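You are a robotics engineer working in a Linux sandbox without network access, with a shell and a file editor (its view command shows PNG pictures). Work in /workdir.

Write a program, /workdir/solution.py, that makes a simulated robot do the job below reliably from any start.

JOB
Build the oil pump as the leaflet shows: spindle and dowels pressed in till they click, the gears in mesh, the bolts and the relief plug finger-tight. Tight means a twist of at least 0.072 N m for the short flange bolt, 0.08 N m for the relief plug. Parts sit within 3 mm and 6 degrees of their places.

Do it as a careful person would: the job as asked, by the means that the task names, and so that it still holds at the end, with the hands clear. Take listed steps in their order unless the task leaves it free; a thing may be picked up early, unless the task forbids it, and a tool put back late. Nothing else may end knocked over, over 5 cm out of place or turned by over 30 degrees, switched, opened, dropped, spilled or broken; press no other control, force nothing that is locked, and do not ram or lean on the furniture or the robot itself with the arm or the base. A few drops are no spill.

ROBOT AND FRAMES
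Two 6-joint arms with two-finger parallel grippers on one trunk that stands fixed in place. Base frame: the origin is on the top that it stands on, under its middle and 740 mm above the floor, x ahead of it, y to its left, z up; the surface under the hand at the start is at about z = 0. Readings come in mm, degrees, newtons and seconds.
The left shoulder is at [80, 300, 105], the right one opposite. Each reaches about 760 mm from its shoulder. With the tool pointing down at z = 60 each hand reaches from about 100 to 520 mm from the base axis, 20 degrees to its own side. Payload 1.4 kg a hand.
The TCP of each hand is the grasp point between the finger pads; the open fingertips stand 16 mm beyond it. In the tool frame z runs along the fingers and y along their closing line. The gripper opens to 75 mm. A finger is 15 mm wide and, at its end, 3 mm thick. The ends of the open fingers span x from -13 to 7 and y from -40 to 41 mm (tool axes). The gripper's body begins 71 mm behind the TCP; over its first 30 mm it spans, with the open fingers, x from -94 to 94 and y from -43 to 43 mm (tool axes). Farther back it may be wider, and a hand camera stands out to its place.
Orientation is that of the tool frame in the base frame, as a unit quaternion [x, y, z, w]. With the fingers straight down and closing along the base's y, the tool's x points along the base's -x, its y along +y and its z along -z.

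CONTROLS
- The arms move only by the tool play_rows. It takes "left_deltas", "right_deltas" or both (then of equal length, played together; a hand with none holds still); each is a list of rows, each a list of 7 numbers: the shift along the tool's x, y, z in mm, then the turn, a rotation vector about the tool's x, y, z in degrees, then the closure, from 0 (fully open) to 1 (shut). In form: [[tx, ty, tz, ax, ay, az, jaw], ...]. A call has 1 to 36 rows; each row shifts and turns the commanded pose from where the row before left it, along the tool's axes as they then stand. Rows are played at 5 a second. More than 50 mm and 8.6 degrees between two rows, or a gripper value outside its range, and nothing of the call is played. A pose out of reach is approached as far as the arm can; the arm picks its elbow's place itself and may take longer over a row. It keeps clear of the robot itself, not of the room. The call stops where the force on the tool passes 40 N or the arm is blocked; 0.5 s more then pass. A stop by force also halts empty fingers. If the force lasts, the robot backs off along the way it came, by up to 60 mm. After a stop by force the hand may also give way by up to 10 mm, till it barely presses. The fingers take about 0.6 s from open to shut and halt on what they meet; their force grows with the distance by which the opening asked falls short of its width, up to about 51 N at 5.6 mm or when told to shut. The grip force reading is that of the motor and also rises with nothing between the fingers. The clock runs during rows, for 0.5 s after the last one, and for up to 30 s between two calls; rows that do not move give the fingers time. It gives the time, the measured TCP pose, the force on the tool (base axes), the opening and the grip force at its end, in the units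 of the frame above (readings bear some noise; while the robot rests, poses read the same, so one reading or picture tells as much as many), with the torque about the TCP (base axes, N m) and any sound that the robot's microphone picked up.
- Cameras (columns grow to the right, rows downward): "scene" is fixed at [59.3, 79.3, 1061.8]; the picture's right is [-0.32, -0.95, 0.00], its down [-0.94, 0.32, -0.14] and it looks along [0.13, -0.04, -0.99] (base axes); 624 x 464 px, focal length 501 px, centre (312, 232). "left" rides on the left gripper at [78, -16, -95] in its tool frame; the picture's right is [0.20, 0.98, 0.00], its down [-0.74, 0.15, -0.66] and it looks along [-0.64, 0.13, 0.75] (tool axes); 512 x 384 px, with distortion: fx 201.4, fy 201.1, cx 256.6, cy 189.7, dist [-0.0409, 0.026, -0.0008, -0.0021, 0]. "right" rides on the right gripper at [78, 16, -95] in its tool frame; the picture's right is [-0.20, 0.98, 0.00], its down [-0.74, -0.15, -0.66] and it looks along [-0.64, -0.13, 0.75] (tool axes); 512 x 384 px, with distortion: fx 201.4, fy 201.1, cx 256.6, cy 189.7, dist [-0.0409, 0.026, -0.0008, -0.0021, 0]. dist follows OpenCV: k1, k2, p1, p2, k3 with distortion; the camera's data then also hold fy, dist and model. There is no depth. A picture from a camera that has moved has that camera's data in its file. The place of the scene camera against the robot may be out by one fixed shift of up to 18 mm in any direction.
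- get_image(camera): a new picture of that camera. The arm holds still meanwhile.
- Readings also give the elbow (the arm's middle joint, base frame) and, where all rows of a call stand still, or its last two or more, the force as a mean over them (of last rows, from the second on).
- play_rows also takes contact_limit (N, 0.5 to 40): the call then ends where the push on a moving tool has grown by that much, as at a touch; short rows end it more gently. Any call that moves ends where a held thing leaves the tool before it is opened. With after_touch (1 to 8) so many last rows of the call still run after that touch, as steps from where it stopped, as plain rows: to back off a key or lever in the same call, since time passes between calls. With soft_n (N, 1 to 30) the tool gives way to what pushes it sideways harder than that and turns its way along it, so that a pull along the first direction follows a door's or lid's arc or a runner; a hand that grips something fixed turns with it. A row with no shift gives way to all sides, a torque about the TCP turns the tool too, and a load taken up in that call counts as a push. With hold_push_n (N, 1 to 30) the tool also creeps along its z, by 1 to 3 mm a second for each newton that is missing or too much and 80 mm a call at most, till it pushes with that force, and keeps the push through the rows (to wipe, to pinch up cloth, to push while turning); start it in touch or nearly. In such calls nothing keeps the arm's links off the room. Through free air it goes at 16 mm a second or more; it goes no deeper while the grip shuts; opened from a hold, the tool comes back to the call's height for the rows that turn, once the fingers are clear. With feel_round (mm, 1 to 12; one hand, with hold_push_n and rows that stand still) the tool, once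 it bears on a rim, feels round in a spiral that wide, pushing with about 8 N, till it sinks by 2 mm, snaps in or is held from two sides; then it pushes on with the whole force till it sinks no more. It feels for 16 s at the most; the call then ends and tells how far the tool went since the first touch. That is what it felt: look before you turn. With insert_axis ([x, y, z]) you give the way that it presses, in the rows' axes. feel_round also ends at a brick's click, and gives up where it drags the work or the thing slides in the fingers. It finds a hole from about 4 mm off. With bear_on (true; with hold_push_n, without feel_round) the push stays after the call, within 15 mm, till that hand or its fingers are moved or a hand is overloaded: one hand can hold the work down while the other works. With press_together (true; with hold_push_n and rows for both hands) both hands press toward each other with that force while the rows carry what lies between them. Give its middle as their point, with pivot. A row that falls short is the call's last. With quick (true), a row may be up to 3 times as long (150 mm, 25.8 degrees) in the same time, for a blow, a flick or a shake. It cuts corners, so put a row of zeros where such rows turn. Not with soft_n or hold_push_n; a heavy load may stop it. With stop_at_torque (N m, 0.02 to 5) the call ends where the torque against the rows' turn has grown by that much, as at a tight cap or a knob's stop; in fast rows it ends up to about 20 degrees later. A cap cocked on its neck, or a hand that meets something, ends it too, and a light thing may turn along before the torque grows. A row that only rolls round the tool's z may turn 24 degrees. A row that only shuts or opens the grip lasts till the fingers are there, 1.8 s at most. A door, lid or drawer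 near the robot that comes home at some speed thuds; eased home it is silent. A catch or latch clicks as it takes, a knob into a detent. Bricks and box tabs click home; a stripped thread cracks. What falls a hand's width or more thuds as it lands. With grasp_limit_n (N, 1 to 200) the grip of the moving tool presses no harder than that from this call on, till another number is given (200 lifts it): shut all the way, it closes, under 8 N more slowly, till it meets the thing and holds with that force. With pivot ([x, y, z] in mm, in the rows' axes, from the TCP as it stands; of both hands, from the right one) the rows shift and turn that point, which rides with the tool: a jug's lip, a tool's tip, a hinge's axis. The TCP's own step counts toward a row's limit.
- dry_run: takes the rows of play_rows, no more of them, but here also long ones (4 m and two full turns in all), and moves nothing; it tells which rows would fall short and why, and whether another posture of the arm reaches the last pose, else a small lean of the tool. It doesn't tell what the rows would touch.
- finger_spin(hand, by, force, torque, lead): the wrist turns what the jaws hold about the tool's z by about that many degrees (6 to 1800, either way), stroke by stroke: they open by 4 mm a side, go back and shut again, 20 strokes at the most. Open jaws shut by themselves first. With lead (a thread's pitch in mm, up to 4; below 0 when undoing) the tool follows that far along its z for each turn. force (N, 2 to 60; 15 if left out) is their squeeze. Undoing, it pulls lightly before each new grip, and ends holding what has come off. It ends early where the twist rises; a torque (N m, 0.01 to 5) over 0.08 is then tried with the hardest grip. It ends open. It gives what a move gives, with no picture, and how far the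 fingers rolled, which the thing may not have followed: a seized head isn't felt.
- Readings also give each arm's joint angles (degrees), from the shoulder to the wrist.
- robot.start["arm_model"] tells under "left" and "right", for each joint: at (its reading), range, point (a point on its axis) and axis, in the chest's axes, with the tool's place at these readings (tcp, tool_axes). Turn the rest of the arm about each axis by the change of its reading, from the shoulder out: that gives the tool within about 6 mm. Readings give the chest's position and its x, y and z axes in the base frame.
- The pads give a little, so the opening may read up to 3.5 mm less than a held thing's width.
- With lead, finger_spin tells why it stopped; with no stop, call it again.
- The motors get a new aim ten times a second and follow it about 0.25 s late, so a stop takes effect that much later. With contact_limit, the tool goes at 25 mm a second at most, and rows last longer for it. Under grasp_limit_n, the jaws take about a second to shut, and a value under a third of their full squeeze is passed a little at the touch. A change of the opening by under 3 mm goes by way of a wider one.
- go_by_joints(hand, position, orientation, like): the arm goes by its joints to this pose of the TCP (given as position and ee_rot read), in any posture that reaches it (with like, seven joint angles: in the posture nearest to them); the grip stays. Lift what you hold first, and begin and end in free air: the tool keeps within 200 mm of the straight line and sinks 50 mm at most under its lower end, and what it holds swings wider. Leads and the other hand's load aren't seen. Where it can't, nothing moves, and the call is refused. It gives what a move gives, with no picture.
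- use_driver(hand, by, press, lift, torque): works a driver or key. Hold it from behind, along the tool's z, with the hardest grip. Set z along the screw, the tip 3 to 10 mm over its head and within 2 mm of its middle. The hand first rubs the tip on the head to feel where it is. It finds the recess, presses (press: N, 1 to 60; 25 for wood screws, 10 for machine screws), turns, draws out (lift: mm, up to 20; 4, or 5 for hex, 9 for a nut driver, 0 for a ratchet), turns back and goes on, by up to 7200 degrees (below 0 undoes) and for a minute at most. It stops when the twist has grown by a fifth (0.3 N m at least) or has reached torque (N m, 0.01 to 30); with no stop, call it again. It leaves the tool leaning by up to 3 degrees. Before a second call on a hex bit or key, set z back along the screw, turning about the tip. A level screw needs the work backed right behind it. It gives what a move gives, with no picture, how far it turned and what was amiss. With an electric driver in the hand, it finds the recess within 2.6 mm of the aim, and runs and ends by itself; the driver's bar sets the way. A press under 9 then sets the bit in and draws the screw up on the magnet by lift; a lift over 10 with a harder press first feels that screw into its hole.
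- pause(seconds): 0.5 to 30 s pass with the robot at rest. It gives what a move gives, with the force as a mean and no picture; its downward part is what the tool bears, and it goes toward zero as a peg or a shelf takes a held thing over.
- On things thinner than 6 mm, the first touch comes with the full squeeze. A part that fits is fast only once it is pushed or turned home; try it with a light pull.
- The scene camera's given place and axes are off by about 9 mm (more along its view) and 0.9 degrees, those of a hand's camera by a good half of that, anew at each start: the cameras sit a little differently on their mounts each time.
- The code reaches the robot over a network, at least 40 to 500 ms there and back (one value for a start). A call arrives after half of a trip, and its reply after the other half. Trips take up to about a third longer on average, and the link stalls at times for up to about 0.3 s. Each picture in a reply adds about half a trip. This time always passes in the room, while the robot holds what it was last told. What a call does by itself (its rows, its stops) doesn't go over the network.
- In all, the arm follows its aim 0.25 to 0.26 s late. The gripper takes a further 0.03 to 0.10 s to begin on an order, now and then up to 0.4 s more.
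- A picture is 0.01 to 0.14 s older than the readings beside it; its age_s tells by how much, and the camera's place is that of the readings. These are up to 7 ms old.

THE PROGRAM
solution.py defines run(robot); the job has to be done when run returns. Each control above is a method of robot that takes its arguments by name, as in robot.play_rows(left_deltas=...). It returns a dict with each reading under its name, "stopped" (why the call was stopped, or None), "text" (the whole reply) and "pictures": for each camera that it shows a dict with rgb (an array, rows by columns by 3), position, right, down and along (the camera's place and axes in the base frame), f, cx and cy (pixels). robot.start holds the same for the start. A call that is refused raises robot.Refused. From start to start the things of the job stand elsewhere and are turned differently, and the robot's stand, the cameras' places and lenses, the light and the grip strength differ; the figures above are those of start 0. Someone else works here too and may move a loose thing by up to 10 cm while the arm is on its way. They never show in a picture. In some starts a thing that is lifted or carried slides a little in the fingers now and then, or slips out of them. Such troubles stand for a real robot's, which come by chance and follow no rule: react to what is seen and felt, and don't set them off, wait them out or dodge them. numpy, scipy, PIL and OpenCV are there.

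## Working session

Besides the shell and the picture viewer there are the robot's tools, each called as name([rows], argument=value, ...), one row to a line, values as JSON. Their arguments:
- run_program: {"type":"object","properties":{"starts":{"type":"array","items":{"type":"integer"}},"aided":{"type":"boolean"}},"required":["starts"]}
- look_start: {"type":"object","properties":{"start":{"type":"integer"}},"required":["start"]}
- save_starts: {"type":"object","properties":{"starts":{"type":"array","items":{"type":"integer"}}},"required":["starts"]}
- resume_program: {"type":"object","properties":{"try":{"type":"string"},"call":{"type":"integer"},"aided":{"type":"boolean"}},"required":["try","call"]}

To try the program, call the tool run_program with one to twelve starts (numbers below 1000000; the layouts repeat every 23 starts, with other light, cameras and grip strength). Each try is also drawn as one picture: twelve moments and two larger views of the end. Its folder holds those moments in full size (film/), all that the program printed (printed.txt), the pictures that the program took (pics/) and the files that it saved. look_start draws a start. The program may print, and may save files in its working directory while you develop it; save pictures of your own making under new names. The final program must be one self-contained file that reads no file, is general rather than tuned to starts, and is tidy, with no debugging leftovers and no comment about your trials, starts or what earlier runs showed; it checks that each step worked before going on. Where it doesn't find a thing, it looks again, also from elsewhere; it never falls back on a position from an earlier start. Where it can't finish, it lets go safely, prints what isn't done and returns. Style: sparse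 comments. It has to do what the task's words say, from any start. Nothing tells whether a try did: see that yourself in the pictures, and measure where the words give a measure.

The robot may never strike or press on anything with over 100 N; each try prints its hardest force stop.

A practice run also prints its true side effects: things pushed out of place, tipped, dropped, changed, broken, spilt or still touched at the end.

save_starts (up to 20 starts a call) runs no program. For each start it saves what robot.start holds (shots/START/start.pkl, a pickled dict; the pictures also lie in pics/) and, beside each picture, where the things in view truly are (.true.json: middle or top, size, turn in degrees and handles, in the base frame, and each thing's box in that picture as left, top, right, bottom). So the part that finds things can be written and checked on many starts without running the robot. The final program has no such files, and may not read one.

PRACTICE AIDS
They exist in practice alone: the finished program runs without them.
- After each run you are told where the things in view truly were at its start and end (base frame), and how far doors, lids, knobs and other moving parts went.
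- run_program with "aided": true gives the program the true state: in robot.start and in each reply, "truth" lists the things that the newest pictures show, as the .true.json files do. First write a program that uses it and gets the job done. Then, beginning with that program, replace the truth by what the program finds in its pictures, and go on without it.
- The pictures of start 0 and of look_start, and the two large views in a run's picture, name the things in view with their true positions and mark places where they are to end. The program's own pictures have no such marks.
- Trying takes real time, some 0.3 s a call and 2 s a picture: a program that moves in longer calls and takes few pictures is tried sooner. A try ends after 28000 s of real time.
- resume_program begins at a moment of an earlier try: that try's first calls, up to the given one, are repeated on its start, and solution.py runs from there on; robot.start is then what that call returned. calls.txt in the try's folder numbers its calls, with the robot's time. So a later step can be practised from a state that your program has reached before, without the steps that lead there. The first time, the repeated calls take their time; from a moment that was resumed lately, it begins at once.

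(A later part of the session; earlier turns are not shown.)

```bash
cd /workdir && cat src/a_*.py src/b_*.py src/c_*.py
```

```text
import collections
import contextlib
import copy
import functools
import itertools
import math

import cv2
import numpy as np
from scipy import ndimage, optimize
from scipy.spatial.transform import Rotation

DEG = math.pi / 180
UP = np.array([0.0, 0.0, 1.0])
FLIP = np.diag([-1.0, 1.0, -1.0])
HALF_TURN = np.diag([-1.0, -1.0, 1.0, 1.0])
SIDES = ("left", "right")


# ---------------------------------------------------------------- geometry

def rot(vector):
    return cv2.Rodrigues(np.array(vector, float))[0]


def rot_z(angle):
    c, s = math.cos(angle), math.sin(angle)
    return np.array([[c, -s, 0.0], [s, c, 0.0], [0.0, 0.0, 1.0]])


def rot_log(matrix):
    return Rotation.from_matrix(matrix).as_rotvec()


def frame(position=(0, 0, 0), rotation=None):
    out = np.eye(4)
    out[:3, 3] = position
    if rotation is not None:
        out[:3, :3] = rotation
    return out


def inverse(pose):
    return frame(-pose[:3, :3].T @ pose[:3, 3], pose[:3, :3].T)


def apply(pose, points):
    return np.asarray(points, float) @ pose[:3, :3].T + pose[:3, 3]


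def shifted(pose, by):
    return frame(pose[:3, 3] + by, pose[:3, :3])


def twist(six):
    return frame(six[:3], rot(six[3:6]))


def unit(vector):
    return vector / (np.linalg.norm(vector, axis=-1, keepdims=True) + 1e-12)


def length(vector):
    return np.linalg.norm(vector, axis=-1)


def wrap(angle, period=2 * math.pi):
    return (angle + period / 2) % period - period / 2


def heading(pose):
    return math.atan2(pose[1, 0], pose[0, 0])


def hand_down(position, yaw, lean=0.0):
    """Tool pose whose camera looks towards yaw; lean swings the fingers that way."""
    return frame(position, rot_z(yaw) @ rot([0, -lean, 0]) @ FLIP)


# -------------------------------------------------------------- kinematics

BASES = {"left": np.array([60.0, 300.0, 0.0]), "right": np.array([60.0, -300.0, 0.0])}
LINKS = np.array([[0, 0, 105], [20, 0, 0], [0, 0, 264], [-60, 0, 245], [0, 0, 74], [0, 0, 0.0]])
JOINT_AXES = np.array([[0, 0, 1], [0, 1, 0], [0, 1, 0], [0, 1, 0], [-1, 0, 0], [0, 0, -1.0]])
WRIST_TO_TCP = np.array([44.0, 0.0, 166.3])
TIP = np.array([-2.0, 0.0, 16.0])
JOINT_LOW = np.array([-148, -88, 27, -88, -88, -118]) * DEG
JOINT_HIGH = np.array([148, 118, 175, 88, 88, 118]) * DEG


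def joints_from_reading(side, angles):
    sign = 1 if side == "left" else -1
    a = np.array(angles, float)
    return np.array([-sign * a[0], a[1], a[3], a[4], sign * (a[5] - 90), sign * a[6]]) * DEG


def link_frames(side, joints):
    """Frames of the six links and of the tool, for one posture or a stack of them."""
    joints = np.asarray(joints, float)
    pose = np.broadcast_to(frame(BASES[side]), joints.shape[:-1] + (4, 4))
    frames = []
    for k, axis in enumerate(JOINT_AXES):
        main = int(np.argmax(abs(axis)))
        i, j = (main + 1) % 3, (main + 2) % 3
        angle = joints[..., k] * axis[main]
        step = np.broadcast_to(frame(LINKS[k]), pose.shape).copy()
        step[..., i, i] = step[..., j, j] = np.cos(angle)
        step[..., j, i] = np.sin(angle)
        step[..., i, j] = -np.sin(angle)
        pose = pose @ step
        frames.append(pose)
    return np.stack(frames + [pose @ frame(WRIST_TO_TCP)], axis=-3)


def forward(side, joints):
    return link_frames(side, joints)[..., 6, :, :]


def solve_joints(side, pose):
    """The elbow-up posture for a tool pose, or None beyond the arm's length."""
    wrist = apply(pose, -WRIST_TO_TCP) - BASES[side]
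    yaw = math.atan2(wrist[1], wrist[0])
    r = rot_z(-yaw) @ pose[:3, :3] @ FLIP
    pitch = math.atan2(r[0, 2], r[2, 2])
    roll = -math.asin(max(-1.0, min(1.0, r[1, 2])))
    spin = math.atan2(r[1, 0], r[1, 1])
    out = math.hypot(wrist[0], wrist[1]) + 74 * math.sin(pitch) - 20
    up = wrist[2] + 74 * math.cos(pitch) - 105
    upper, fore = 264.0, math.hypot(60, 245)
    cosine = (out * out + up * up - upper * upper - fore * fore) / (2 * upper * fore)
    if abs(cosine) >= 1:
        return None
    bend = math.acos(cosine)
    shoulder = math.atan2(out, up) - math.atan2(fore * math.sin(bend), upper + fore * cosine)
    elbow = bend + math.atan2(60, 245)
    return np.array([yaw, shoulder, elbow, math.pi + pitch - shoulder - elbow, roll, spin])


def joint_margin(joints):
    return float(min(((joints - JOINT_LOW) / [1, 1, 2, 1, 1, 1]).min(), (JOINT_HIGH - joints).min()))


# ---------------------------------------------------- obstacles and routes

def arm_spheres(side, opening, load=()):
    """Rows of link number, centre in that link's frame and radius."""
    half, off = opening / 2, (-16 if side == "left" else 16)
    rows = [(0, 0, 0, -75, 39), (0, 18, 0, -20, 46)]
    rows += [(1, 0, 0, z, 33) for z in (20, 60, 105, 155, 205)] + [(1, 0, 0, 264, 52), (2, -55, 0, 55, 48)]
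    rows += [(2, -60, 0, z, 34) for z in (110, 155, 200)] + [(3, 0, 0, 0, 42), (3, -62, 0, 68, 38)]
    rows += [(6, -44, 0, -166, 36), (6, -44, 0, -125, 36), (6, -44, 0, -95, 40)]
    rows += [(6, 86, off, -103, 19), (6, 55, off, -108, 12), (6, 25, off / 2, -112, 12)]
    for s in (-1, 1):
        rows += [(6, -62, s * 30, -82, 25), (6, -20, s * 30, -80, 22), (6, -55, s * (half + 32), -66, 20),
                 (6, -28, s * (half + 20), -52, 20), (6, -4, s * (half + 13), -54, 14)]
        for z, back, radius in ((14, -9, 2), (6, -15, 2.5), (-4, -22, 3.5), (-16, -32, 5), (-32, -46, 9)):
            rows += [(6, x, s * (half + radius - 0.5), z, radius) for x in np.linspace(back + radius, 6.5 - radius, 3)]
    return np.array(rows + [(6, *sphere) for sphere in load], float)


def sphere_centres(side, joints, spheres):
    frames = link_frames(side, joints)[..., spheres[:, 0].astype(int), :, :]
    return np.einsum("...ij,...j->...i", frames[..., :3, :3], spheres[:, 1:4]) + frames[..., :3, 3]


def outside(a, b):
    """The distance from the overlap of two shapes at right angles, given those from each."""
    return np.hypot(np.maximum(a, 0), np.maximum(b, 0)) + np.minimum(np.maximum(a, b), 0)


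def slab_distance(points, slabs):
    """Each slab is the inverse of its middle's pose and its half sizes with the corners' radius."""
    poses, sizes = (np.array(column) for column in zip(*slabs))
    local = np.tensordot(points, poses[:, :3, :3], (-1, -1)) + poses[:, :3, 3]
    x, y, z = np.moveaxis(abs(local) - sizes[:, :3], -1, 0)
    return outside(outside(x + sizes[:, 3], y + sizes[:, 3]) - sizes[:, 3], z).min(-1)


def sphere_gap(a, radii_a, b, radii_b):
    return (length(a[..., :, None, :] - b[..., None, :, :]) - radii_a[:, None] - radii_b).min((-1, -2))


def leaflet_distance(points, pose):
    """The pose is the middle of the leaflet's foot line, with y pointing behind it."""
    x, y, z = np.moveaxis(apply(inverse(pose), points), -1, 0)
    return outside(abs(x) - 215, np.maximum(0.42 * z - 0.907 * y - 4, z - 270))


class Room:
    """What one arm has to keep clear of."""

    def __init__(self, model, spheres, other, slabs, leaflet=None, walls=(), floor=0.0):
        self.model, self.spheres, self.other, self.slabs = model, spheres, other, slabs
        self.leaflet, self.walls, self.floor = leaflet, walls, floor

    def clearance(self, joints):
        points, radii = self.model.centres(joints, self.spheres), self.spheres[:, 4]
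        trunk, hand, moving = self.spheres[:, 0] <= 1, self.spheres[:, 0] == 6, self.spheres[:, 0] >= 1
        outer = points[..., moving, :]
        gaps = [outer[..., 2] - np.where(radii[moving] < 4, self.floor, max(self.floor, 0)), slab_distance(outer, self.slabs)]
        gaps += [offset - outer[..., :2] @ normal for normal, offset in self.walls]
        if self.leaflet is not None:
            gaps.append(leaflet_distance(outer, self.leaflet))
        own = sphere_gap(points[..., hand, :], radii[hand], points[..., trunk, :], radii[trunk])
        return np.min([(np.min(gaps, 0) - radii[moving]).min(-1), 0.5 * own + 1, 0.6 * sphere_gap(points, radii, *self.other)], 0)

    def passable(self, a, b, margin):
        steps = np.linspace(a, b, 3 + int(abs(b - a).max() / (2.5 * DEG)))
        gaps = self.clearance(steps)
        away = np.minimum(gaps[0] + abs(steps - a).max(1) * 20, gaps[-1] + abs(steps - b).max(1) * 20)
        return bool((gaps >= np.minimum(margin, away - 2)).all())

    def route(self, start, goal, margin, random):
        """Postures from start to goal with clear straight joint moves between them, or None."""
        if self.passable(start, goal, margin):
            return [start, goal]
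        spread = np.array([14, 16, 22, 22, 12, 35]) * DEG
        vias = start + (goal - start) * random.random((500, 1))
        vias += random.normal(size=(500, 6)) * spread * random.uniform(0.3, 1.5, (500, 1))
        vias = np.clip(vias, JOINT_LOW + 5 * DEG, JOINT_HIGH - 4 * DEG)
        vias = vias[(self.clearance(vias) > margin) & (vias[:, 2] > 30 * DEG)]
        vias = vias[np.argsort(length((vias - start) / spread) + length((vias - goal) / spread))][:120]
        first, last = [], []
        for via in vias:
            ends = self.passable(start, via, margin), self.passable(via, goal, margin)
            if all(ends):
                return [start, via, goal]
            first += [via] * ends[0]
            last += [via] * ends[1]
        for a, b in itertools.product(first[:12], last[:12]):
            if self.passable(a, b, margin):
                return [start, a, b, goal]
        return None


# ---------------------------------------------------------------- pictures

DARK, SOLID, BRASS, BRIGHT, ANY = range(5)  # what lies on the inner side of an edge


def nominal_mount(side):
    position = np.array([78, -16, -94.6] if side == "left" else [78, 16, -95.5])
    along = unit(np.r_[unit(-position[:2]) * 0.6569, 0.7540])
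    right = unit(np.cross(UP, -along))
    return frame(position, np.column_stack([right, np.cross(along, right), along]))


class View:
    """One picture with its lens, its read pose and the channels that tell parts from the mat."""

    def __init__(self, camera, picture, opening=0.0):
        self.camera, self.opening = camera, opening
        self.focal = np.array([picture["f"], picture.get("fy", picture["f"])])
        self.centre = np.array([picture["cx"], picture["cy"]]) - 0.5
        self.dist = np.array(picture.get("dist", np.zeros(5)), float)
        axes = np.column_stack([picture["right"], picture["down"], picture["along"]])
        self.pose = self.read_pose = frame(picture["position"], Rotation.from_matrix(axes).as_matrix())
        self.joints, self.arms, self.load = None, {}, None
        if camera in SIDES:
            self.joints = solve_joints(camera, self.read_pose @ inverse(nominal_mount(camera)))
        light = cv2.GaussianBlur((np.asarray(picture["rgb"], np.float32) / 100) ** 2.2, (0, 0), 0.6)
        rgb = 100 * light ** (1 / 2.2)
        self.size = rgb.shape[1::-1]
        self.free, self.plain = np.ones((2, *rgb.shape[:2]), np.uint8)
        logs = np.log(rgb + 12)
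        red, blue, grey = logs[..., 0] - logs[..., 1], logs[..., 2] - logs[..., 1], rgb.mean(2)
        r, b, g = red[::4, ::4], blue[::4, ::4], grey[::4, ::4]
        plain = (abs(b) < 0.3) & (g > 30)
        neutral = np.median(red[345:, 200:310]) if camera in SIDES else np.percentile(r[plain], 88)
        mat = plain & (r < neutral - 0.2)
        mat_red, mat_blue, self.mat_grey = neutral - 0.32, 0.0, 110.0
        if mat.sum() > 100:
            mat_red, mat_blue, self.mat_grey = (float(np.median(c[mat])) for c in (r, b, g))
        self.colour = np.dstack([light.mean(2), 1.5 * (light[..., 0] - light[..., 1]), 0.8 * (light[..., 2] - light[..., 1])])
        self.cues = np.dstack([np.log((self.mat_grey + 12) / (grey + 12)),
                               (red - mat_red) / (neutral - mat_red), mat_blue - blue]).astype(np.float32)

    def pixels(self, points):
        """Pixels of points given in the camera's frame."""
        depth = np.maximum(points[..., 2], 1.0)
        x, y = np.clip(points[..., 0] / depth, -3, 3), np.clip(points[..., 1] / depth, -3, 3)
        k1, k2, p1, p2, k3 = self.dist
        r2 = x * x + y * y
        gain = 1 + r2 * (k1 + r2 * (k2 + r2 * k3))
        bent = [x * gain + 2 * p1 * x * y + p2 * (r2 + 2 * x * x), y * gain + p1 * (r2 + 2 * y * y) + 2 * p2 * x * y]
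        return np.stack(bent, -1) * self.focal + self.centre

    def project(self, points):
        return self.pixels(apply(inverse(self.pose), points))

    def rays(self, pixels):
        """Directions in the camera's frame."""
        goal = np.asarray(pixels, float)
        ray = np.concatenate([(goal - self.centre) / self.focal, np.ones(goal.shape[:-1] + (1,))], -1)
        for _ in range(5):
            ray[..., :2] += (goal - self.pixels(ray)) / self.focal
        return unit(ray)

    def on_plane(self, pixels, height):
        rays, eye = self.rays(pixels) @ self.pose[:3, :3].T, self.pose[:3, 3]
        return eye + rays * (height - eye[2]) / np.minimum(rays[..., 2:], -1e-3)

    def sees(self, pixels, border=3):
        inside = ((pixels > border) & (pixels < np.subtract(self.size, border + 1))).all(-1)
        at = np.where(inside[..., None], np.rint(pixels), 0).astype(int)
        return inside & (self.free[at[..., 1], at[..., 0]] > 0)


def sample(image, pixels):
    return cv2.remap(image, np.asarray(pixels, np.float32), None, cv2.INTER_LINEAR, borderMode=cv2.BORDER_REPLICATE)


def edge_contrast(inner, outer, kinds):
    """How well the cues on both sides of edges agree with the kinds of those edges; 1 is clear."""
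    step = inner - outer
    table = np.array([[5, 0, 0], [0, 3, 0], [0, 0, 3], [-5, 0, 0], [0, 0, 0.0]])
    return np.where(kinds == ANY, length(step * [4, 2.5, 3]), (step * table[kinds]).sum(-1))


def find_edges(view, pixels, normals, kinds, reach):
    """Offsets along the normals to the best matching edges, and how far each can be trusted."""
    steps = np.arange(-reach - 2, reach + 2.01, 0.5)
    line = pixels[:, None] + steps[None, :, None] * normals[:, None]
    colour, cues = sample(view.colour, line), sample(view.cues, line)
    slope = length(colour[:, 5:-1] + colour[:, 4:-2] - colour[:, 2:-4] - colour[:, 1:-5])
    gain = 45 * (colour[:, 4:-4, 0] + 0.03) ** -0.55
    agree = np.clip(edge_contrast(cues[:, 1:-7], cues[:, 7:-1], kinds[:, None]), 0, 1)
    before, here, after = slope[:, :-2], slope[:, 1:-1], slope[:, 2:]
    steps = steps[4:-4]
    score = np.sqrt(gain * here) * agree * (here >= before) * (here > after) * np.exp(-0.6 * (steps / reach) ** 2)
    at = np.arange(len(pixels)), score.argmax(1)
    bend = np.minimum(before[at] - 2 * here[at] + after[at], -1e-3)
    offset = steps[at[1]] + np.clip(0.25 * (before[at] - after[at]) / bend, -0.3, 0.3)
    trust = np.clip(gain[at] * here[at] / 25, 0, 1) * np.clip(2 * agree[at] - 0.6, 0, 1) * (score[at] > 0)
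    return offset, trust


class Edges:
    """Points on the edges of a thing, with their outward normals and kinds."""

    def __init__(self, points, normals, kinds, tangents=None):
        self.points, self.normals = np.asarray(points, float), np.asarray(normals, float)
        self.kinds = np.broadcast_to(kinds, len(self.points))
        self.tangents = np.cross(UP, self.normals) if tangents is None else np.asarray(tangents, float)

    def __add__(self, other):
        return Edges(np.vstack([self.points, other.points]), np.vstack([self.normals, other.normals]),
                     np.r_[self.kinds, other.kinds], np.vstack([self.tangents, other.tangents]))

    def __getitem__(self, keep):
        return Edges(self.points[keep], self.normals[keep], self.kinds[keep], self.tangents[keep])

    def moved(self, pose):
        return Edges(apply(pose, self.points), self.normals @ pose[:3, :3].T, self.kinds, self.tangents @ pose[:3, :3].T)

    def in_picture(self, view, pose):
        """Pixels and outward picture normals; the pose leads into the camera's frame."""
        nudges = 0.2 * np.stack([0 * self.points, self.tangents, self.normals])
        pixels, ahead, out = view.pixels(apply(pose, self.points + nudges))
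        across = unit((ahead - pixels)[:, ::-1] * [1, -1])
        return pixels, across * np.where(((out - pixels) * across).sum(1) < 0, -1, 1)[:, None]


def ring(x, y, z, radius, kind, spacing=1.6):
    angles = np.linspace(0, 2 * math.pi, max(12, int(2 * math.pi * radius / spacing)), endpoint=False)
    normals = np.column_stack([np.cos(angles), np.sin(angles), 0 * angles])
    return Edges([x, y, z] + radius * normals, normals, kind)


def rounded_rim(half_x, half_y, z, corner, kind, spacing=3.0):
    points, normals = [], []
    for k in range(4):
        turn = rot_z(k * math.pi / 2)
        a, b = (half_x, half_y) if k % 2 == 0 else (half_y, half_x)
        for y in np.linspace(corner - b, b - corner, int(2 * (b - corner) / spacing)):
            points.append(turn @ [a, y, z])
            normals.append(turn[:, 0])
        for angle in np.array([22.5, 45, 67.5]) * DEG:
            normals.append(turn @ [math.cos(angle), math.sin(angle), 0])
            points.append(turn @ [a - corner, b - corner, z] + corner * normals[-1])
    return Edges(points, normals, kind)


def fit_edges(looks, spread, reaches=(5, 3, 2, 1.5), start=None):
    """Moves a thing so that its edges meet those in the pictures.

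    Each look is a view, the thing's expected pose in that camera's frame and its edges.
    Gives the move, its information matrix and the share of the edges that was found."""
    move = np.zeros(6) if start is None else np.array(start, float)
    prior = np.linalg.inv(spread) if np.ndim(spread) == 2 else np.diag(1 / np.square(spread))
    information, found = np.zeros((6, 6)), 0.0
    for reach in reaches:
        slopes, offsets, trusts = [], [], []
        for view, pose, edges in looks:
            pose = pose @ twist(move)
            pixels, normals = edges.in_picture(view, pose)
            seen = view.sees(pixels)
            if not seen.any():
                continue
            offset, trust = find_edges(view, pixels[seen], normals[seen], edges.kinds[seen], reach)
            points = edges.points[seen]
            nudged = view.pixels(apply(pose, points + 0.1 * np.eye(3)[:, None]))
            slope = ((nudged - pixels[seen]) * normals[seen]).sum(-1).T / 0.1
            slopes.append(np.hstack([slope, np.cross(points, slope)]))
            offsets.append(offset)
            trusts.append(trust)
        if sum(map(len, offsets)) < 10:
            return move, np.zeros((6, 6)), 0.0
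        slope, offset, trust = np.vstack(slopes), np.concatenate(offsets), np.concatenate(trusts)
        step = np.zeros(6)
        for scale in (reach, 0.6 * reach, 0.35 * reach, 0.3 * reach):
            weight = trust / (1 + ((offset - slope @ step) / scale) ** 2) ** 1.5
            information = slope.T @ (slope * weight[:, None])
            step = np.linalg.solve(information + prior, slope.T @ (weight * offset) - prior @ move)
        total = twist(move) @ twist(step)
        move = np.r_[total[:3, 3], rot_log(total[:3, :3])]
        found = float(np.mean((trust > 0.2) & (abs(offset - slope @ step) < 0.7)))
    return move, information, found


def best_shift(view, pixels, normals, kinds, span, stride=1.5):
    """The shift of projected edges in the picture at which they fit best, and its score."""
    steps = np.arange(-span, span + 0.1, stride)
    shifts = np.stack(np.meshgrid(steps, steps), -1).reshape(-1, 1, 2)
    pick = slice(None, None, 1 + len(pixels) // 160)
    at, out = pixels[pick] + shifts, 1.5 * normals[pick]
    agree = np.clip(edge_contrast(sample(view.cues, at - out), sample(view.cues, at + out), kinds[pick]), -0.5, 1)
    score = np.where(view.sees(at), agree, 0.2).mean(1)
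    best = np.argmax(score - 0.05 * (length(shifts[:, 0]) / span) ** 2)
    return shifts[best, 0], float(score[best])


def move_for_shift(view, pose, points, shift, spread):
    """The most likely move of a thing that shifts its picture by so many pixels."""
    points = points[::1 + len(points) // 20]
    base = view.pixels(apply(pose, points))
    slope = np.column_stack([(view.pixels(apply(pose @ twist(e), points)) - base).ravel() for e in 1e-3 * np.eye(6)]) / 1e-3
    prior = np.linalg.inv(spread) if np.ndim(spread) == 2 else np.diag(1 / np.square(spread))
    weight = 1 / (len(points) * (0.5 + 0.08 * length(shift)) ** 2)
    return np.linalg.solve(weight * slope.T @ slope + prior, weight * slope.T @ np.tile(shift, len(points)))


def ground_grid(low, high, cell):
    x, y = np.meshgrid(np.arange(low[0], high[0], cell), np.arange(low[1], high[1], cell), indexing="ij")
    return np.stack([x, y, 0 * x], -1)


def search(view, edges, low, high, cell=2.0, yaws=np.arange(0, 360, 4) * DEG):
    """The pose on the bench, between two corners, at which edges fit a picture best, and its score."""
    edges = edges[::1 + len(edges.points) // 110]
    rim = int(length(edges.points[:, :2]).max() / cell) + 1
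    grid = ground_grid(np.subtract(low, rim * cell), np.add(high, rim * cell), cell)
    rows, columns = np.subtract(grid.shape[:2], 2 * rim)

    @functools.cache
    def level(height):
        pixels = view.project(grid + height * UP).astype(np.float32)
        return pixels, np.gradient(pixels, axis=(0, 1)), view.sees(pixels)

    @functools.cache
    def agreement(height, kind, eighth):
        pixels, (per_x, per_y), seen = level(height)
        out = 1.25 * (math.cos(eighth * math.pi / 4) * per_x + math.sin(eighth * math.pi / 4) * per_y)
        contrast = edge_contrast(sample(view.cues, pixels - out), sample(view.cues, pixels + out), kind)
        return np.where(seen, np.clip(contrast, -0.5, 1), 0.15).astype(np.float32)

    best = (None, -1.0)
    for yaw in yaws:
        turned = edges.moved(frame(rotation=rot_z(yaw)))
        eighths = np.rint(np.arctan2(turned.normals[:, 1], turned.normals[:, 0]) * 4 / math.pi) % 8
        cells = np.rint(turned.points[:, :2] / cell).astype(int) + rim
        total = np.zeros((rows, columns), np.float32)
        for (i, j), height, kind, eighth in zip(cells, 3 * np.rint(turned.points[:, 2] / 3), edges.kinds, eighths):
            total += agreement(height, kind, eighth)[i:i + rows, j:j + columns]
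        i, j = np.unravel_index(total.argmax(), total.shape)
        if total[i, j] / len(cells) > best[1]:
            best = frame(grid[i + rim, j + rim], rot_z(yaw)), total[i, j] / len(cells)
    return best
```

```bash
cd /workdir && cat src/d_*.py src/e_*.py src/f_*.py
```

```text
# ----------------------------------------------------------------- fingers

# Outlines of the left hand's fingers as its camera sees them, y counted from the pad's face.
FINGER_OUTLINES = np.array([
    [[5.8, -25.2, -61.2], [5.9, -25.15, -53.7], [5.7, -7.55, -11.7], [5.65, -2.6, 15.9],
     [4.0, 0.0, 17.35], [-12.2, 0.1, 10.0], [-46.4, -1.9, -31.1]],
    [[4.1, 25.0, -64.2], [5.4, 23.45, -48.6], [5.9, 7.55, -11.7], [5.85, 2.65, 15.45],
     [4.5, 0.35, 16.05], [-7.5, 0.05, 14.55], [-52.6, 2.3, -37.0]]])


def finger_corners(side, opening):
    corners = FINGER_OUTLINES + np.array([-0.5, 0.5])[:, None, None] * [0, opening, 0]
    return corners * [1, 1 if side == "left" else -1, 1]


def finger_edges(side, opening, kind=ANY):
    points, normals, tangents = [], [], []
    eye = nominal_mount(side)[:3, 3]
    for corners, inner_from in zip(finger_corners(side, opening), (45, 9)):
        counts = (5, 16, 12, 3) + ((7, 14) if opening >= inner_from else ())
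        for a, b, count in zip(corners, corners[1:], counts):
            points += [a + (b - a) * (k + 0.75) / (count + 0.5) for k in range(count)]
            tangents += [unit(b - a)] * count
            normals += [unit(np.cross(a - eye, b - a)) * np.sign(corners[0, 1])] * count
    return Edges(points, normals, kind, tangents)


def paint(mask, pixels, value, grow=0):
    hull = cv2.convexHull(np.rint(np.clip(pixels, -2000, 2000) * 8).astype(np.int32))
    cv2.fillConvexPoly(mask, hull, value, shift=3)
    if grow:
        cv2.polylines(mask, [hull], True, value, 2 * grow, shift=3)


def box_corners(low, high):
    return np.array(list(itertools.product(*zip(low, high))), float)


def hide_gripper(view, mount, grow=3):
    half = max(view.opening / 2 + 27, 45)
    hulls = [box_corners((-95, -half, -64), (6, half, -54)), box_corners((-95, -85, -150), (-20, 85, -60))]
    for corners in finger_corners(view.camera, view.opening):
        pad = np.array([[6, corners[4, 1], -12], [6, corners[4, 1], -60]])
        hulls += [np.vstack([corners[2:], pad]), np.vstack([corners[:3], corners[6:], pad])]
    for hull in hulls:
        paint(view.free, view.pixels(apply(inverse(mount), hull)), 0, grow)


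def carried(pose):
    """Matrix that turns a small move in a pose's own frame into one in its parent's frame."""
    out = np.zeros((6, 6))
    out[:3, :3] = out[3:, 3:] = pose[:3, :3]
    out[:3, 3:] = np.cross(pose[:3, 3], pose[:3, :3].T).T
    return out


def camera_spread(camera_pose, shift, turn):
    """The doubt about a camera's pose, as a covariance of moves in the frame it is given in."""
    gain = carried(camera_pose) * np.r_[[shift] * 3, [turn] * 3]
    return gain @ gain.T


def find_mount(views):
    """The true place of a hand camera on its gripper, from the fingers' outlines."""
    side = views[0].camera
    pose, spread = inverse(nominal_mount(side)), camera_spread(nominal_mount(side), 5.0, 0.4 * DEG)
    looks, fits = [(view, pose, finger_edges(side, view.opening)) for view in views], []
    for view in views:
        view.free = np.ones_like(view.free)
    for view, depth in itertools.product(views[:3], (-7, 0, 7)):
        edges = finger_edges(side, view.opening, DARK)
        back = np.r_[depth * pose[2, :3], 0, 0, 0]
        shift, _ = best_shift(view, *edges.in_picture(view, pose @ twist(back)), edges.kinds, 21)
        start = back + move_for_shift(view, pose @ twist(back), edges.points, shift, spread)
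        fits.append(fit_edges(looks[:4], spread, (5, 3, 2), start))
    move, _, _ = fit_edges(looks, spread, (2, 1.5, 1.5), max(fits, key=lambda fit: fit[2])[0])
    return inverse(pose @ twist(move))


# -------------------------------------------------------- self-calibration

LINK_MASSES = np.array([0, 1.4, 1.0, 0.45, 0.4, 0.75])
LINK_CENTRES = np.array([[0, 0, 0], [0, 0, 130], [-55, 0, 120], [-55, 0, 55], [0, 0, 0], [0, 0, 70.0]])

# Usual value and spread of each error of an arm: joint zeros, sag, play and two harmonics
# (degrees), then the shift and turn of the base and of the camera.
ERROR_MEAN, ERROR_SPREAD = np.array([
    [[0, 0, 0, -0.5, 0, 0], [0.8, 0.8, 1.0, 2.5, 2.0, 2.0]],
    [[0, 0.04, 0.05, 0.28, 0.25, 0], [0, 0.03, 0.06, 0.15, 0.3, 0]],
    [[0, 0, 0, 0.2, 0.15, 0], [0, 0, 0, 0.07, 0.12, 0]],
    [[0, 0, 0, 0, 0, 0], [0.3, 0.2, 0.2, 0.25, 0.25, 0.12]],
    [[0, 0, 0, 0, 0, 0], [0.3, 0.2, 0.2, 0.25, 0.3, 0.1]],
    [[0, 0, 0, 0, -0.7 * DEG, 0], [12, 8, 6, 0.5 * DEG, 0.5 * DEG, 0]],
    [[0, 0, 0, 0, 0, 0], [0.3, 0.3, 0.4, 0.12 * DEG, 0.1 * DEG, 0.15 * DEG]],
]).transpose(1, 0, 2).reshape(2, -1)


def joint_screws(frames):
    """For each joint, the move in the base frame that one radian of it gives."""
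    axes = np.einsum("kij,kj->ki", frames[:6, :3, :3], JOINT_AXES)
    return np.hstack([np.cross(frames[:6, :3, 3], axes), axes]).T


def joint_error_terms(side, joints):
    frames = link_frames(side, joints)
    centres = np.einsum("kij,kj->ki", frames[:6, :3, :3], LINK_CENTRES) + frames[:6, :3, 3]
    weights = -9.81e-3 * LINK_MASSES[:, None] * UP
    loads = np.cumsum(np.hstack([weights, np.cross(centres, weights)])[::-1], 0)[::-1]
    torque = (loads * joint_screws(frames).T).sum(1)
    terms = np.ones(6), torque, np.tanh(torque / 0.1), np.sin(joints), np.cos(joints)
    return np.hstack([np.diag(term) for term in terms]) * DEG


class ArmModel:
    """Where an arm truly is, given what its motors read."""

    def __init__(self, side):
        self.side, self.errors, self.mount = side, ERROR_MEAN.copy(), nominal_mount(side)

    def base(self):
        return frame(BASES[self.side]) @ twist(self.errors[30:36]) @ frame(-BASES[self.side])

    def true_joints(self, joints, terms=None):
        return joints + (joint_error_terms(self.side, joints) if terms is None else terms) @ self.errors[:30]

    def tool(self, posture):
        return self.base() @ forward(self.side, posture)

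    def centres(self, posture, spheres):
        return apply(self.base(), sphere_centres(self.side, posture, spheres))

    def camera(self, joints, terms=None):
        """The camera's pose, and how each error moves it."""
        terms = joint_error_terms(self.side, joints) if terms is None else terms
        frames = self.base() @ link_frames(self.side, self.true_joints(joints, terms))
        pose = frames[6] @ self.mount @ twist(self.errors[36:])
        return pose, np.hstack([joint_screws(frames) @ terms, carried(frame(BASES[self.side])), carried(pose)])

    def margin(self, posture):
        """Degrees left to the joints' ends, which hold both for the true angles and for the read ones."""
        return min(joint_margin(posture), joint_margin(posture - self.errors[:6] * DEG)) / DEG

    def posture(self, pose, give=0.0, margin=0.0):
        """True joints for a tool pose, or None; to reach it, the tool may lean outwards by give degrees."""
        pose = inverse(self.base()) @ pose
        tip = apply(pose, TIP)
        axis = unit(np.cross(tip - BASES[self.side], UP))
        for tilt in (0, 0.5, 1, 1.5, 2, 2.5, 3, 4, 6, 9, 12, 16, 20, 25, 30):
            if tilt <= give:
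                posture = solve_joints(self.side, frame(tip, rot(tilt * DEG * axis)) @ frame(-tip) @ pose)
                if posture is not None and self.margin(posture) > margin:
                    return posture
        return None

    def readings(self, posture):
        joints = posture - self.errors[:6] * DEG
        for _ in range(2):
            joints = joints + posture - self.true_joints(joints)
        return joints


class Sighting:
    """A thing's pose as a hand camera saw it; the spot is shared until the thing is moved."""

    def __init__(self, view, spot, pose, information):
        self.side, self.joints, self.spot, self.pose = view.camera, view.joints, spot, pose
        self.terms = joint_error_terms(view.camera, view.joints)
        wobble = camera_spread(inverse(pose), 0.3, 0.08 * DEG)
        self.information = np.linalg.solve(np.eye(6) + information @ wobble, information)


class Spot:
    def __init__(self, pose):
        self.pose = pose


def adjust(models, sightings, rounds):
    """Finds the arms' errors and the things' places on the bench that explain all sightings."""
    spots = list({id(s.spot): s.spot for s in sightings}.values())
    n, planar = len(ERROR_MEAN), [0, 1, 5]
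    first = {id(spot): 2 * n + 3 * k for k, spot in enumerate(spots)}
    misfits = []
    for tolerance in rounds:
        matrix = np.diag(np.r_[np.ones(2 * n), np.tile([1e-4, 1e-4, 1.0], len(spots))])
        pull = np.zeros(len(matrix))
        pull[:2 * n] = np.concatenate([(ERROR_MEAN - models[side].errors) / (ERROR_SPREAD + 1e-12) for side in SIDES])
        misfits = []
        for s in sightings:
            camera, gains = models[s.side].camera(s.joints, s.terms)
            off = inverse(camera @ s.pose) @ s.spot.pose
            miss = np.r_[off[:3, 3], rot_log(off[:3, :3])]
            slide = carried(frame(rotation=s.spot.pose[:3, :3].T))[:, planar]
            slope = np.hstack([carried(inverse(s.spot.pose)) @ gains * ERROR_SPREAD, -slide])
            misfits.append(float(miss @ s.information @ miss))
            weighted = slope.T @ s.information / (1 + misfits[-1] / tolerance ** 2)
            at = np.r_[np.arange(n) + n * SIDES.index(s.side), np.arange(3) + first[id(s.spot)]]
            matrix[np.ix_(at, at)] += weighted @ slope
            pull[at] += weighted @ miss
        step = np.linalg.solve(matrix, pull)
        for k, side in enumerate(SIDES):
            models[side].errors = models[side].errors + step[k * n:(k + 1) * n] * ERROR_SPREAD
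        for spot, (x, y, turn) in zip(spots, step[2 * n:].reshape(-1, 3)):
            spot.pose = frame(spot.pose[:3, 3] + [x, y, 0], rot_z(turn) @ spot.pose[:3, :3])
    return np.array(misfits)


# -------------------------------------------------------------------- arms

class Trouble(Exception):
    """Something didn't go as meant."""


class Detour(Trouble):
    """Nothing went wrong, but the work has to be planned anew."""


class Stuck(Exception):
    """The job can't be finished."""


# hold: the part's pose in the tool's frame; attitude: for a part that was only pinched anyhow, how the hand stood
Load = collections.namedtuple("Load", "kind hold attitude", defaults=[None])

DITHER = np.outer([0.6, -0.5, 0.4, -0.3, 0.2, -0.1, 0, 0], [1, 1, -1, 1, 1, 1]) * DEG
STIFFNESS = np.array([80, 83, 59, 11, 11, 11]) * 1e3


def between(a, b, step, turn=8.0):
    """Poses on the straight way from a to b, without a."""
    shift, swing = b[:3, 3] - a[:3, 3], rot_log(b[:3, :3] @ a[:3, :3].T)
    count = max(1, math.ceil(length(shift) / step), math.ceil(length(swing) / (turn * DEG)))
    return [frame(a[:3, 3] + s * shift, rot(s * swing) @ a[:3, :3]) for s in np.arange(1, count + 1) / count]


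class Arm:
    """Moves one arm. Poses are true ones; commands are poses as the motors read them."""

    def __init__(self, rig, side):
        self.rig, self.side, self.model = rig, side, ArmModel(side)
        self.command, self.opening, self.load, self.barred = self.read_pose(), 75.0, None, []

    def is_barred(self, pose):
        return any(length((pose - other)[:3, 3]) < 10 and np.linalg.norm((pose - other)[:3, :3]) < 0.22 for other in self.barred)

    def reading(self, name):
        return np.asarray(self.rig.readings[f"{self.side}_{name}"], float)

    def width(self):
        return float(self.reading("gripper_width"))

    def read_pose(self):
        return frame(self.reading("position"), Rotation.from_quat(self.reading("ee_rot")).as_matrix())

    def joints(self, command=None):
        joints = solve_joints(self.side, self.read_pose() if command is None else command)
        return joints_from_reading(self.side, self.reading("joint angles")) if joints is None else joints

    def posture(self, command=None):
        return self.model.true_joints(self.joints(command))

    def pose(self, command=None):
        return self.model.tool(self.posture(command))

    def aim(self, pose, force=0.0):
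        """The command for a pose; with a force, the one that presses down so hard there."""
        posture = self.model.posture(shifted(pose, -force * UP), 30)
        if posture is None:
            raise Trouble(f"a pose is out of the {self.side} arm's reach")
        frames, push = link_frames(self.side, posture), -force / 2 * UP
        bend = joint_screws(frames).T @ np.r_[push, np.cross(apply(frames[6], TIP), push)] / STIFFNESS
        return forward(self.side, np.clip(self.model.readings(posture) + bend, JOINT_LOW - DEG, JOINT_HIGH + DEG))

    def row(self, start, end):
        step = inverse(start) @ end
        return [*map(float, np.r_[step[:3, 3], rot_log(step[:3, :3]) / DEG]), 1 - self.opening / 75]

    def play(self, rows, **options):
        """Each row is a command, or an opening for the fingers. Tells whether no torque stop came."""
        deltas = []
        for row in rows:
            if np.ndim(row) == 0:
                row, self.opening = self.command, float(row)
            for command in between(self.command, row, 48, 25 if options.get("quick") else 8.5):
                deltas.append(self.row(self.command, command))
                self.command = command
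        for k in range(0, len(deltas), 36):
            reply = self.rig.call("play_rows", **{f"{self.side}_deltas": deltas[k:k + 36]}, **options)
            stopped, short = reply["stopped"] or "", "out of reach" in reply["text"]
            lost = self.load is not None and ("left the tool" in stopped or self.width() < 3)
            if stopped or short or (lost and k + 36 < len(deltas)):
                self.command = self.read_pose()
            if lost:
                self.rig.bench.lose(self.load.kind, self.pose()[:3, 3], dropped=True)
                self.load = None
                with contextlib.suppress(Trouble):
                    self.play([self.width() + 8])
                raise Trouble("it slipped from the fingers")
            if stopped and "torque grew" not in stopped:
                raise Trouble(stopped)
            if stopped or short:
                return not stopped
        return True

    def way_to(self, pose, step):
        return [self.aim(stop) for stop in between(self.pose(self.command), pose, step)]

    def line(self, pose, step=14.0, still=1):
        commands = self.way_to(pose, step)
        self.play(commands + commands[-1:] * still)

    def way_through(self, postures):
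        stops, commands = [self.joints(self.command)] + [self.model.readings(posture) for posture in postures], []
        for a, b in zip(stops, stops[1:]):
            for count in itertools.count(1):
                poses = forward(self.side, np.linspace(a, b, count + 1))
                cosines = (np.einsum("kij,kij->k", poses[1:, :3, :3], poses[:-1, :3, :3]) - 1) / 2
                if length(np.diff(poses[:, :3, 3], axis=0)).max() < 42 and cosines.min() > math.cos(8.4 * DEG):
                    break
            commands += list(poses[1:])
        return commands + commands[-1:] * 2

    def clear_of_itself(self, commands):
        truly = forward(self.side, self.posture(commands[-1]))
        stops = [self.command] + commands[::-1 - len(commands) // 35][::-1] + [truly]
        reply = self.rig.call("dry_run", **{f"{self.side}_deltas": [self.row(a, b) for a, b in zip(stops, stops[1:])]})
        return "would meet" not in reply["text"]

    def shake(self, commands):
        """Follows commands and shakes off the joints' friction at their end."""
        self.play(commands + list(forward(self.side, self.joints(commands[-1]) + DITHER)))

    def anchor(self, share):
        """Takes a share of the arm's miss for a standing error, which later moves then make up for."""
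        joints = self.joints(self.command)
        self.command = forward(self.side, joints + share * (self.joints() - joints))

    def settle(self, pose, tolerance=1.2):
        for slack in (0, 0.2, 0.4, 0.7, 4):
            self.shake(self.way_to(pose, 14))
            miss = length((apply(self.pose(), TIP) - apply(pose, TIP)) * [1, 1, 0.6])
            if miss < tolerance + slack:
                return
            if miss > 9:
                break
            self.anchor(3 / miss if miss > 4 else 0.4)
        self.barred.append(pose)
        raise Trouble(f"the {self.side} hand doesn't get to its place")

    def let_go(self, opening):
        self.play([self.read_pose()] * 2)
        self.load = None
        self.play([opening])
```

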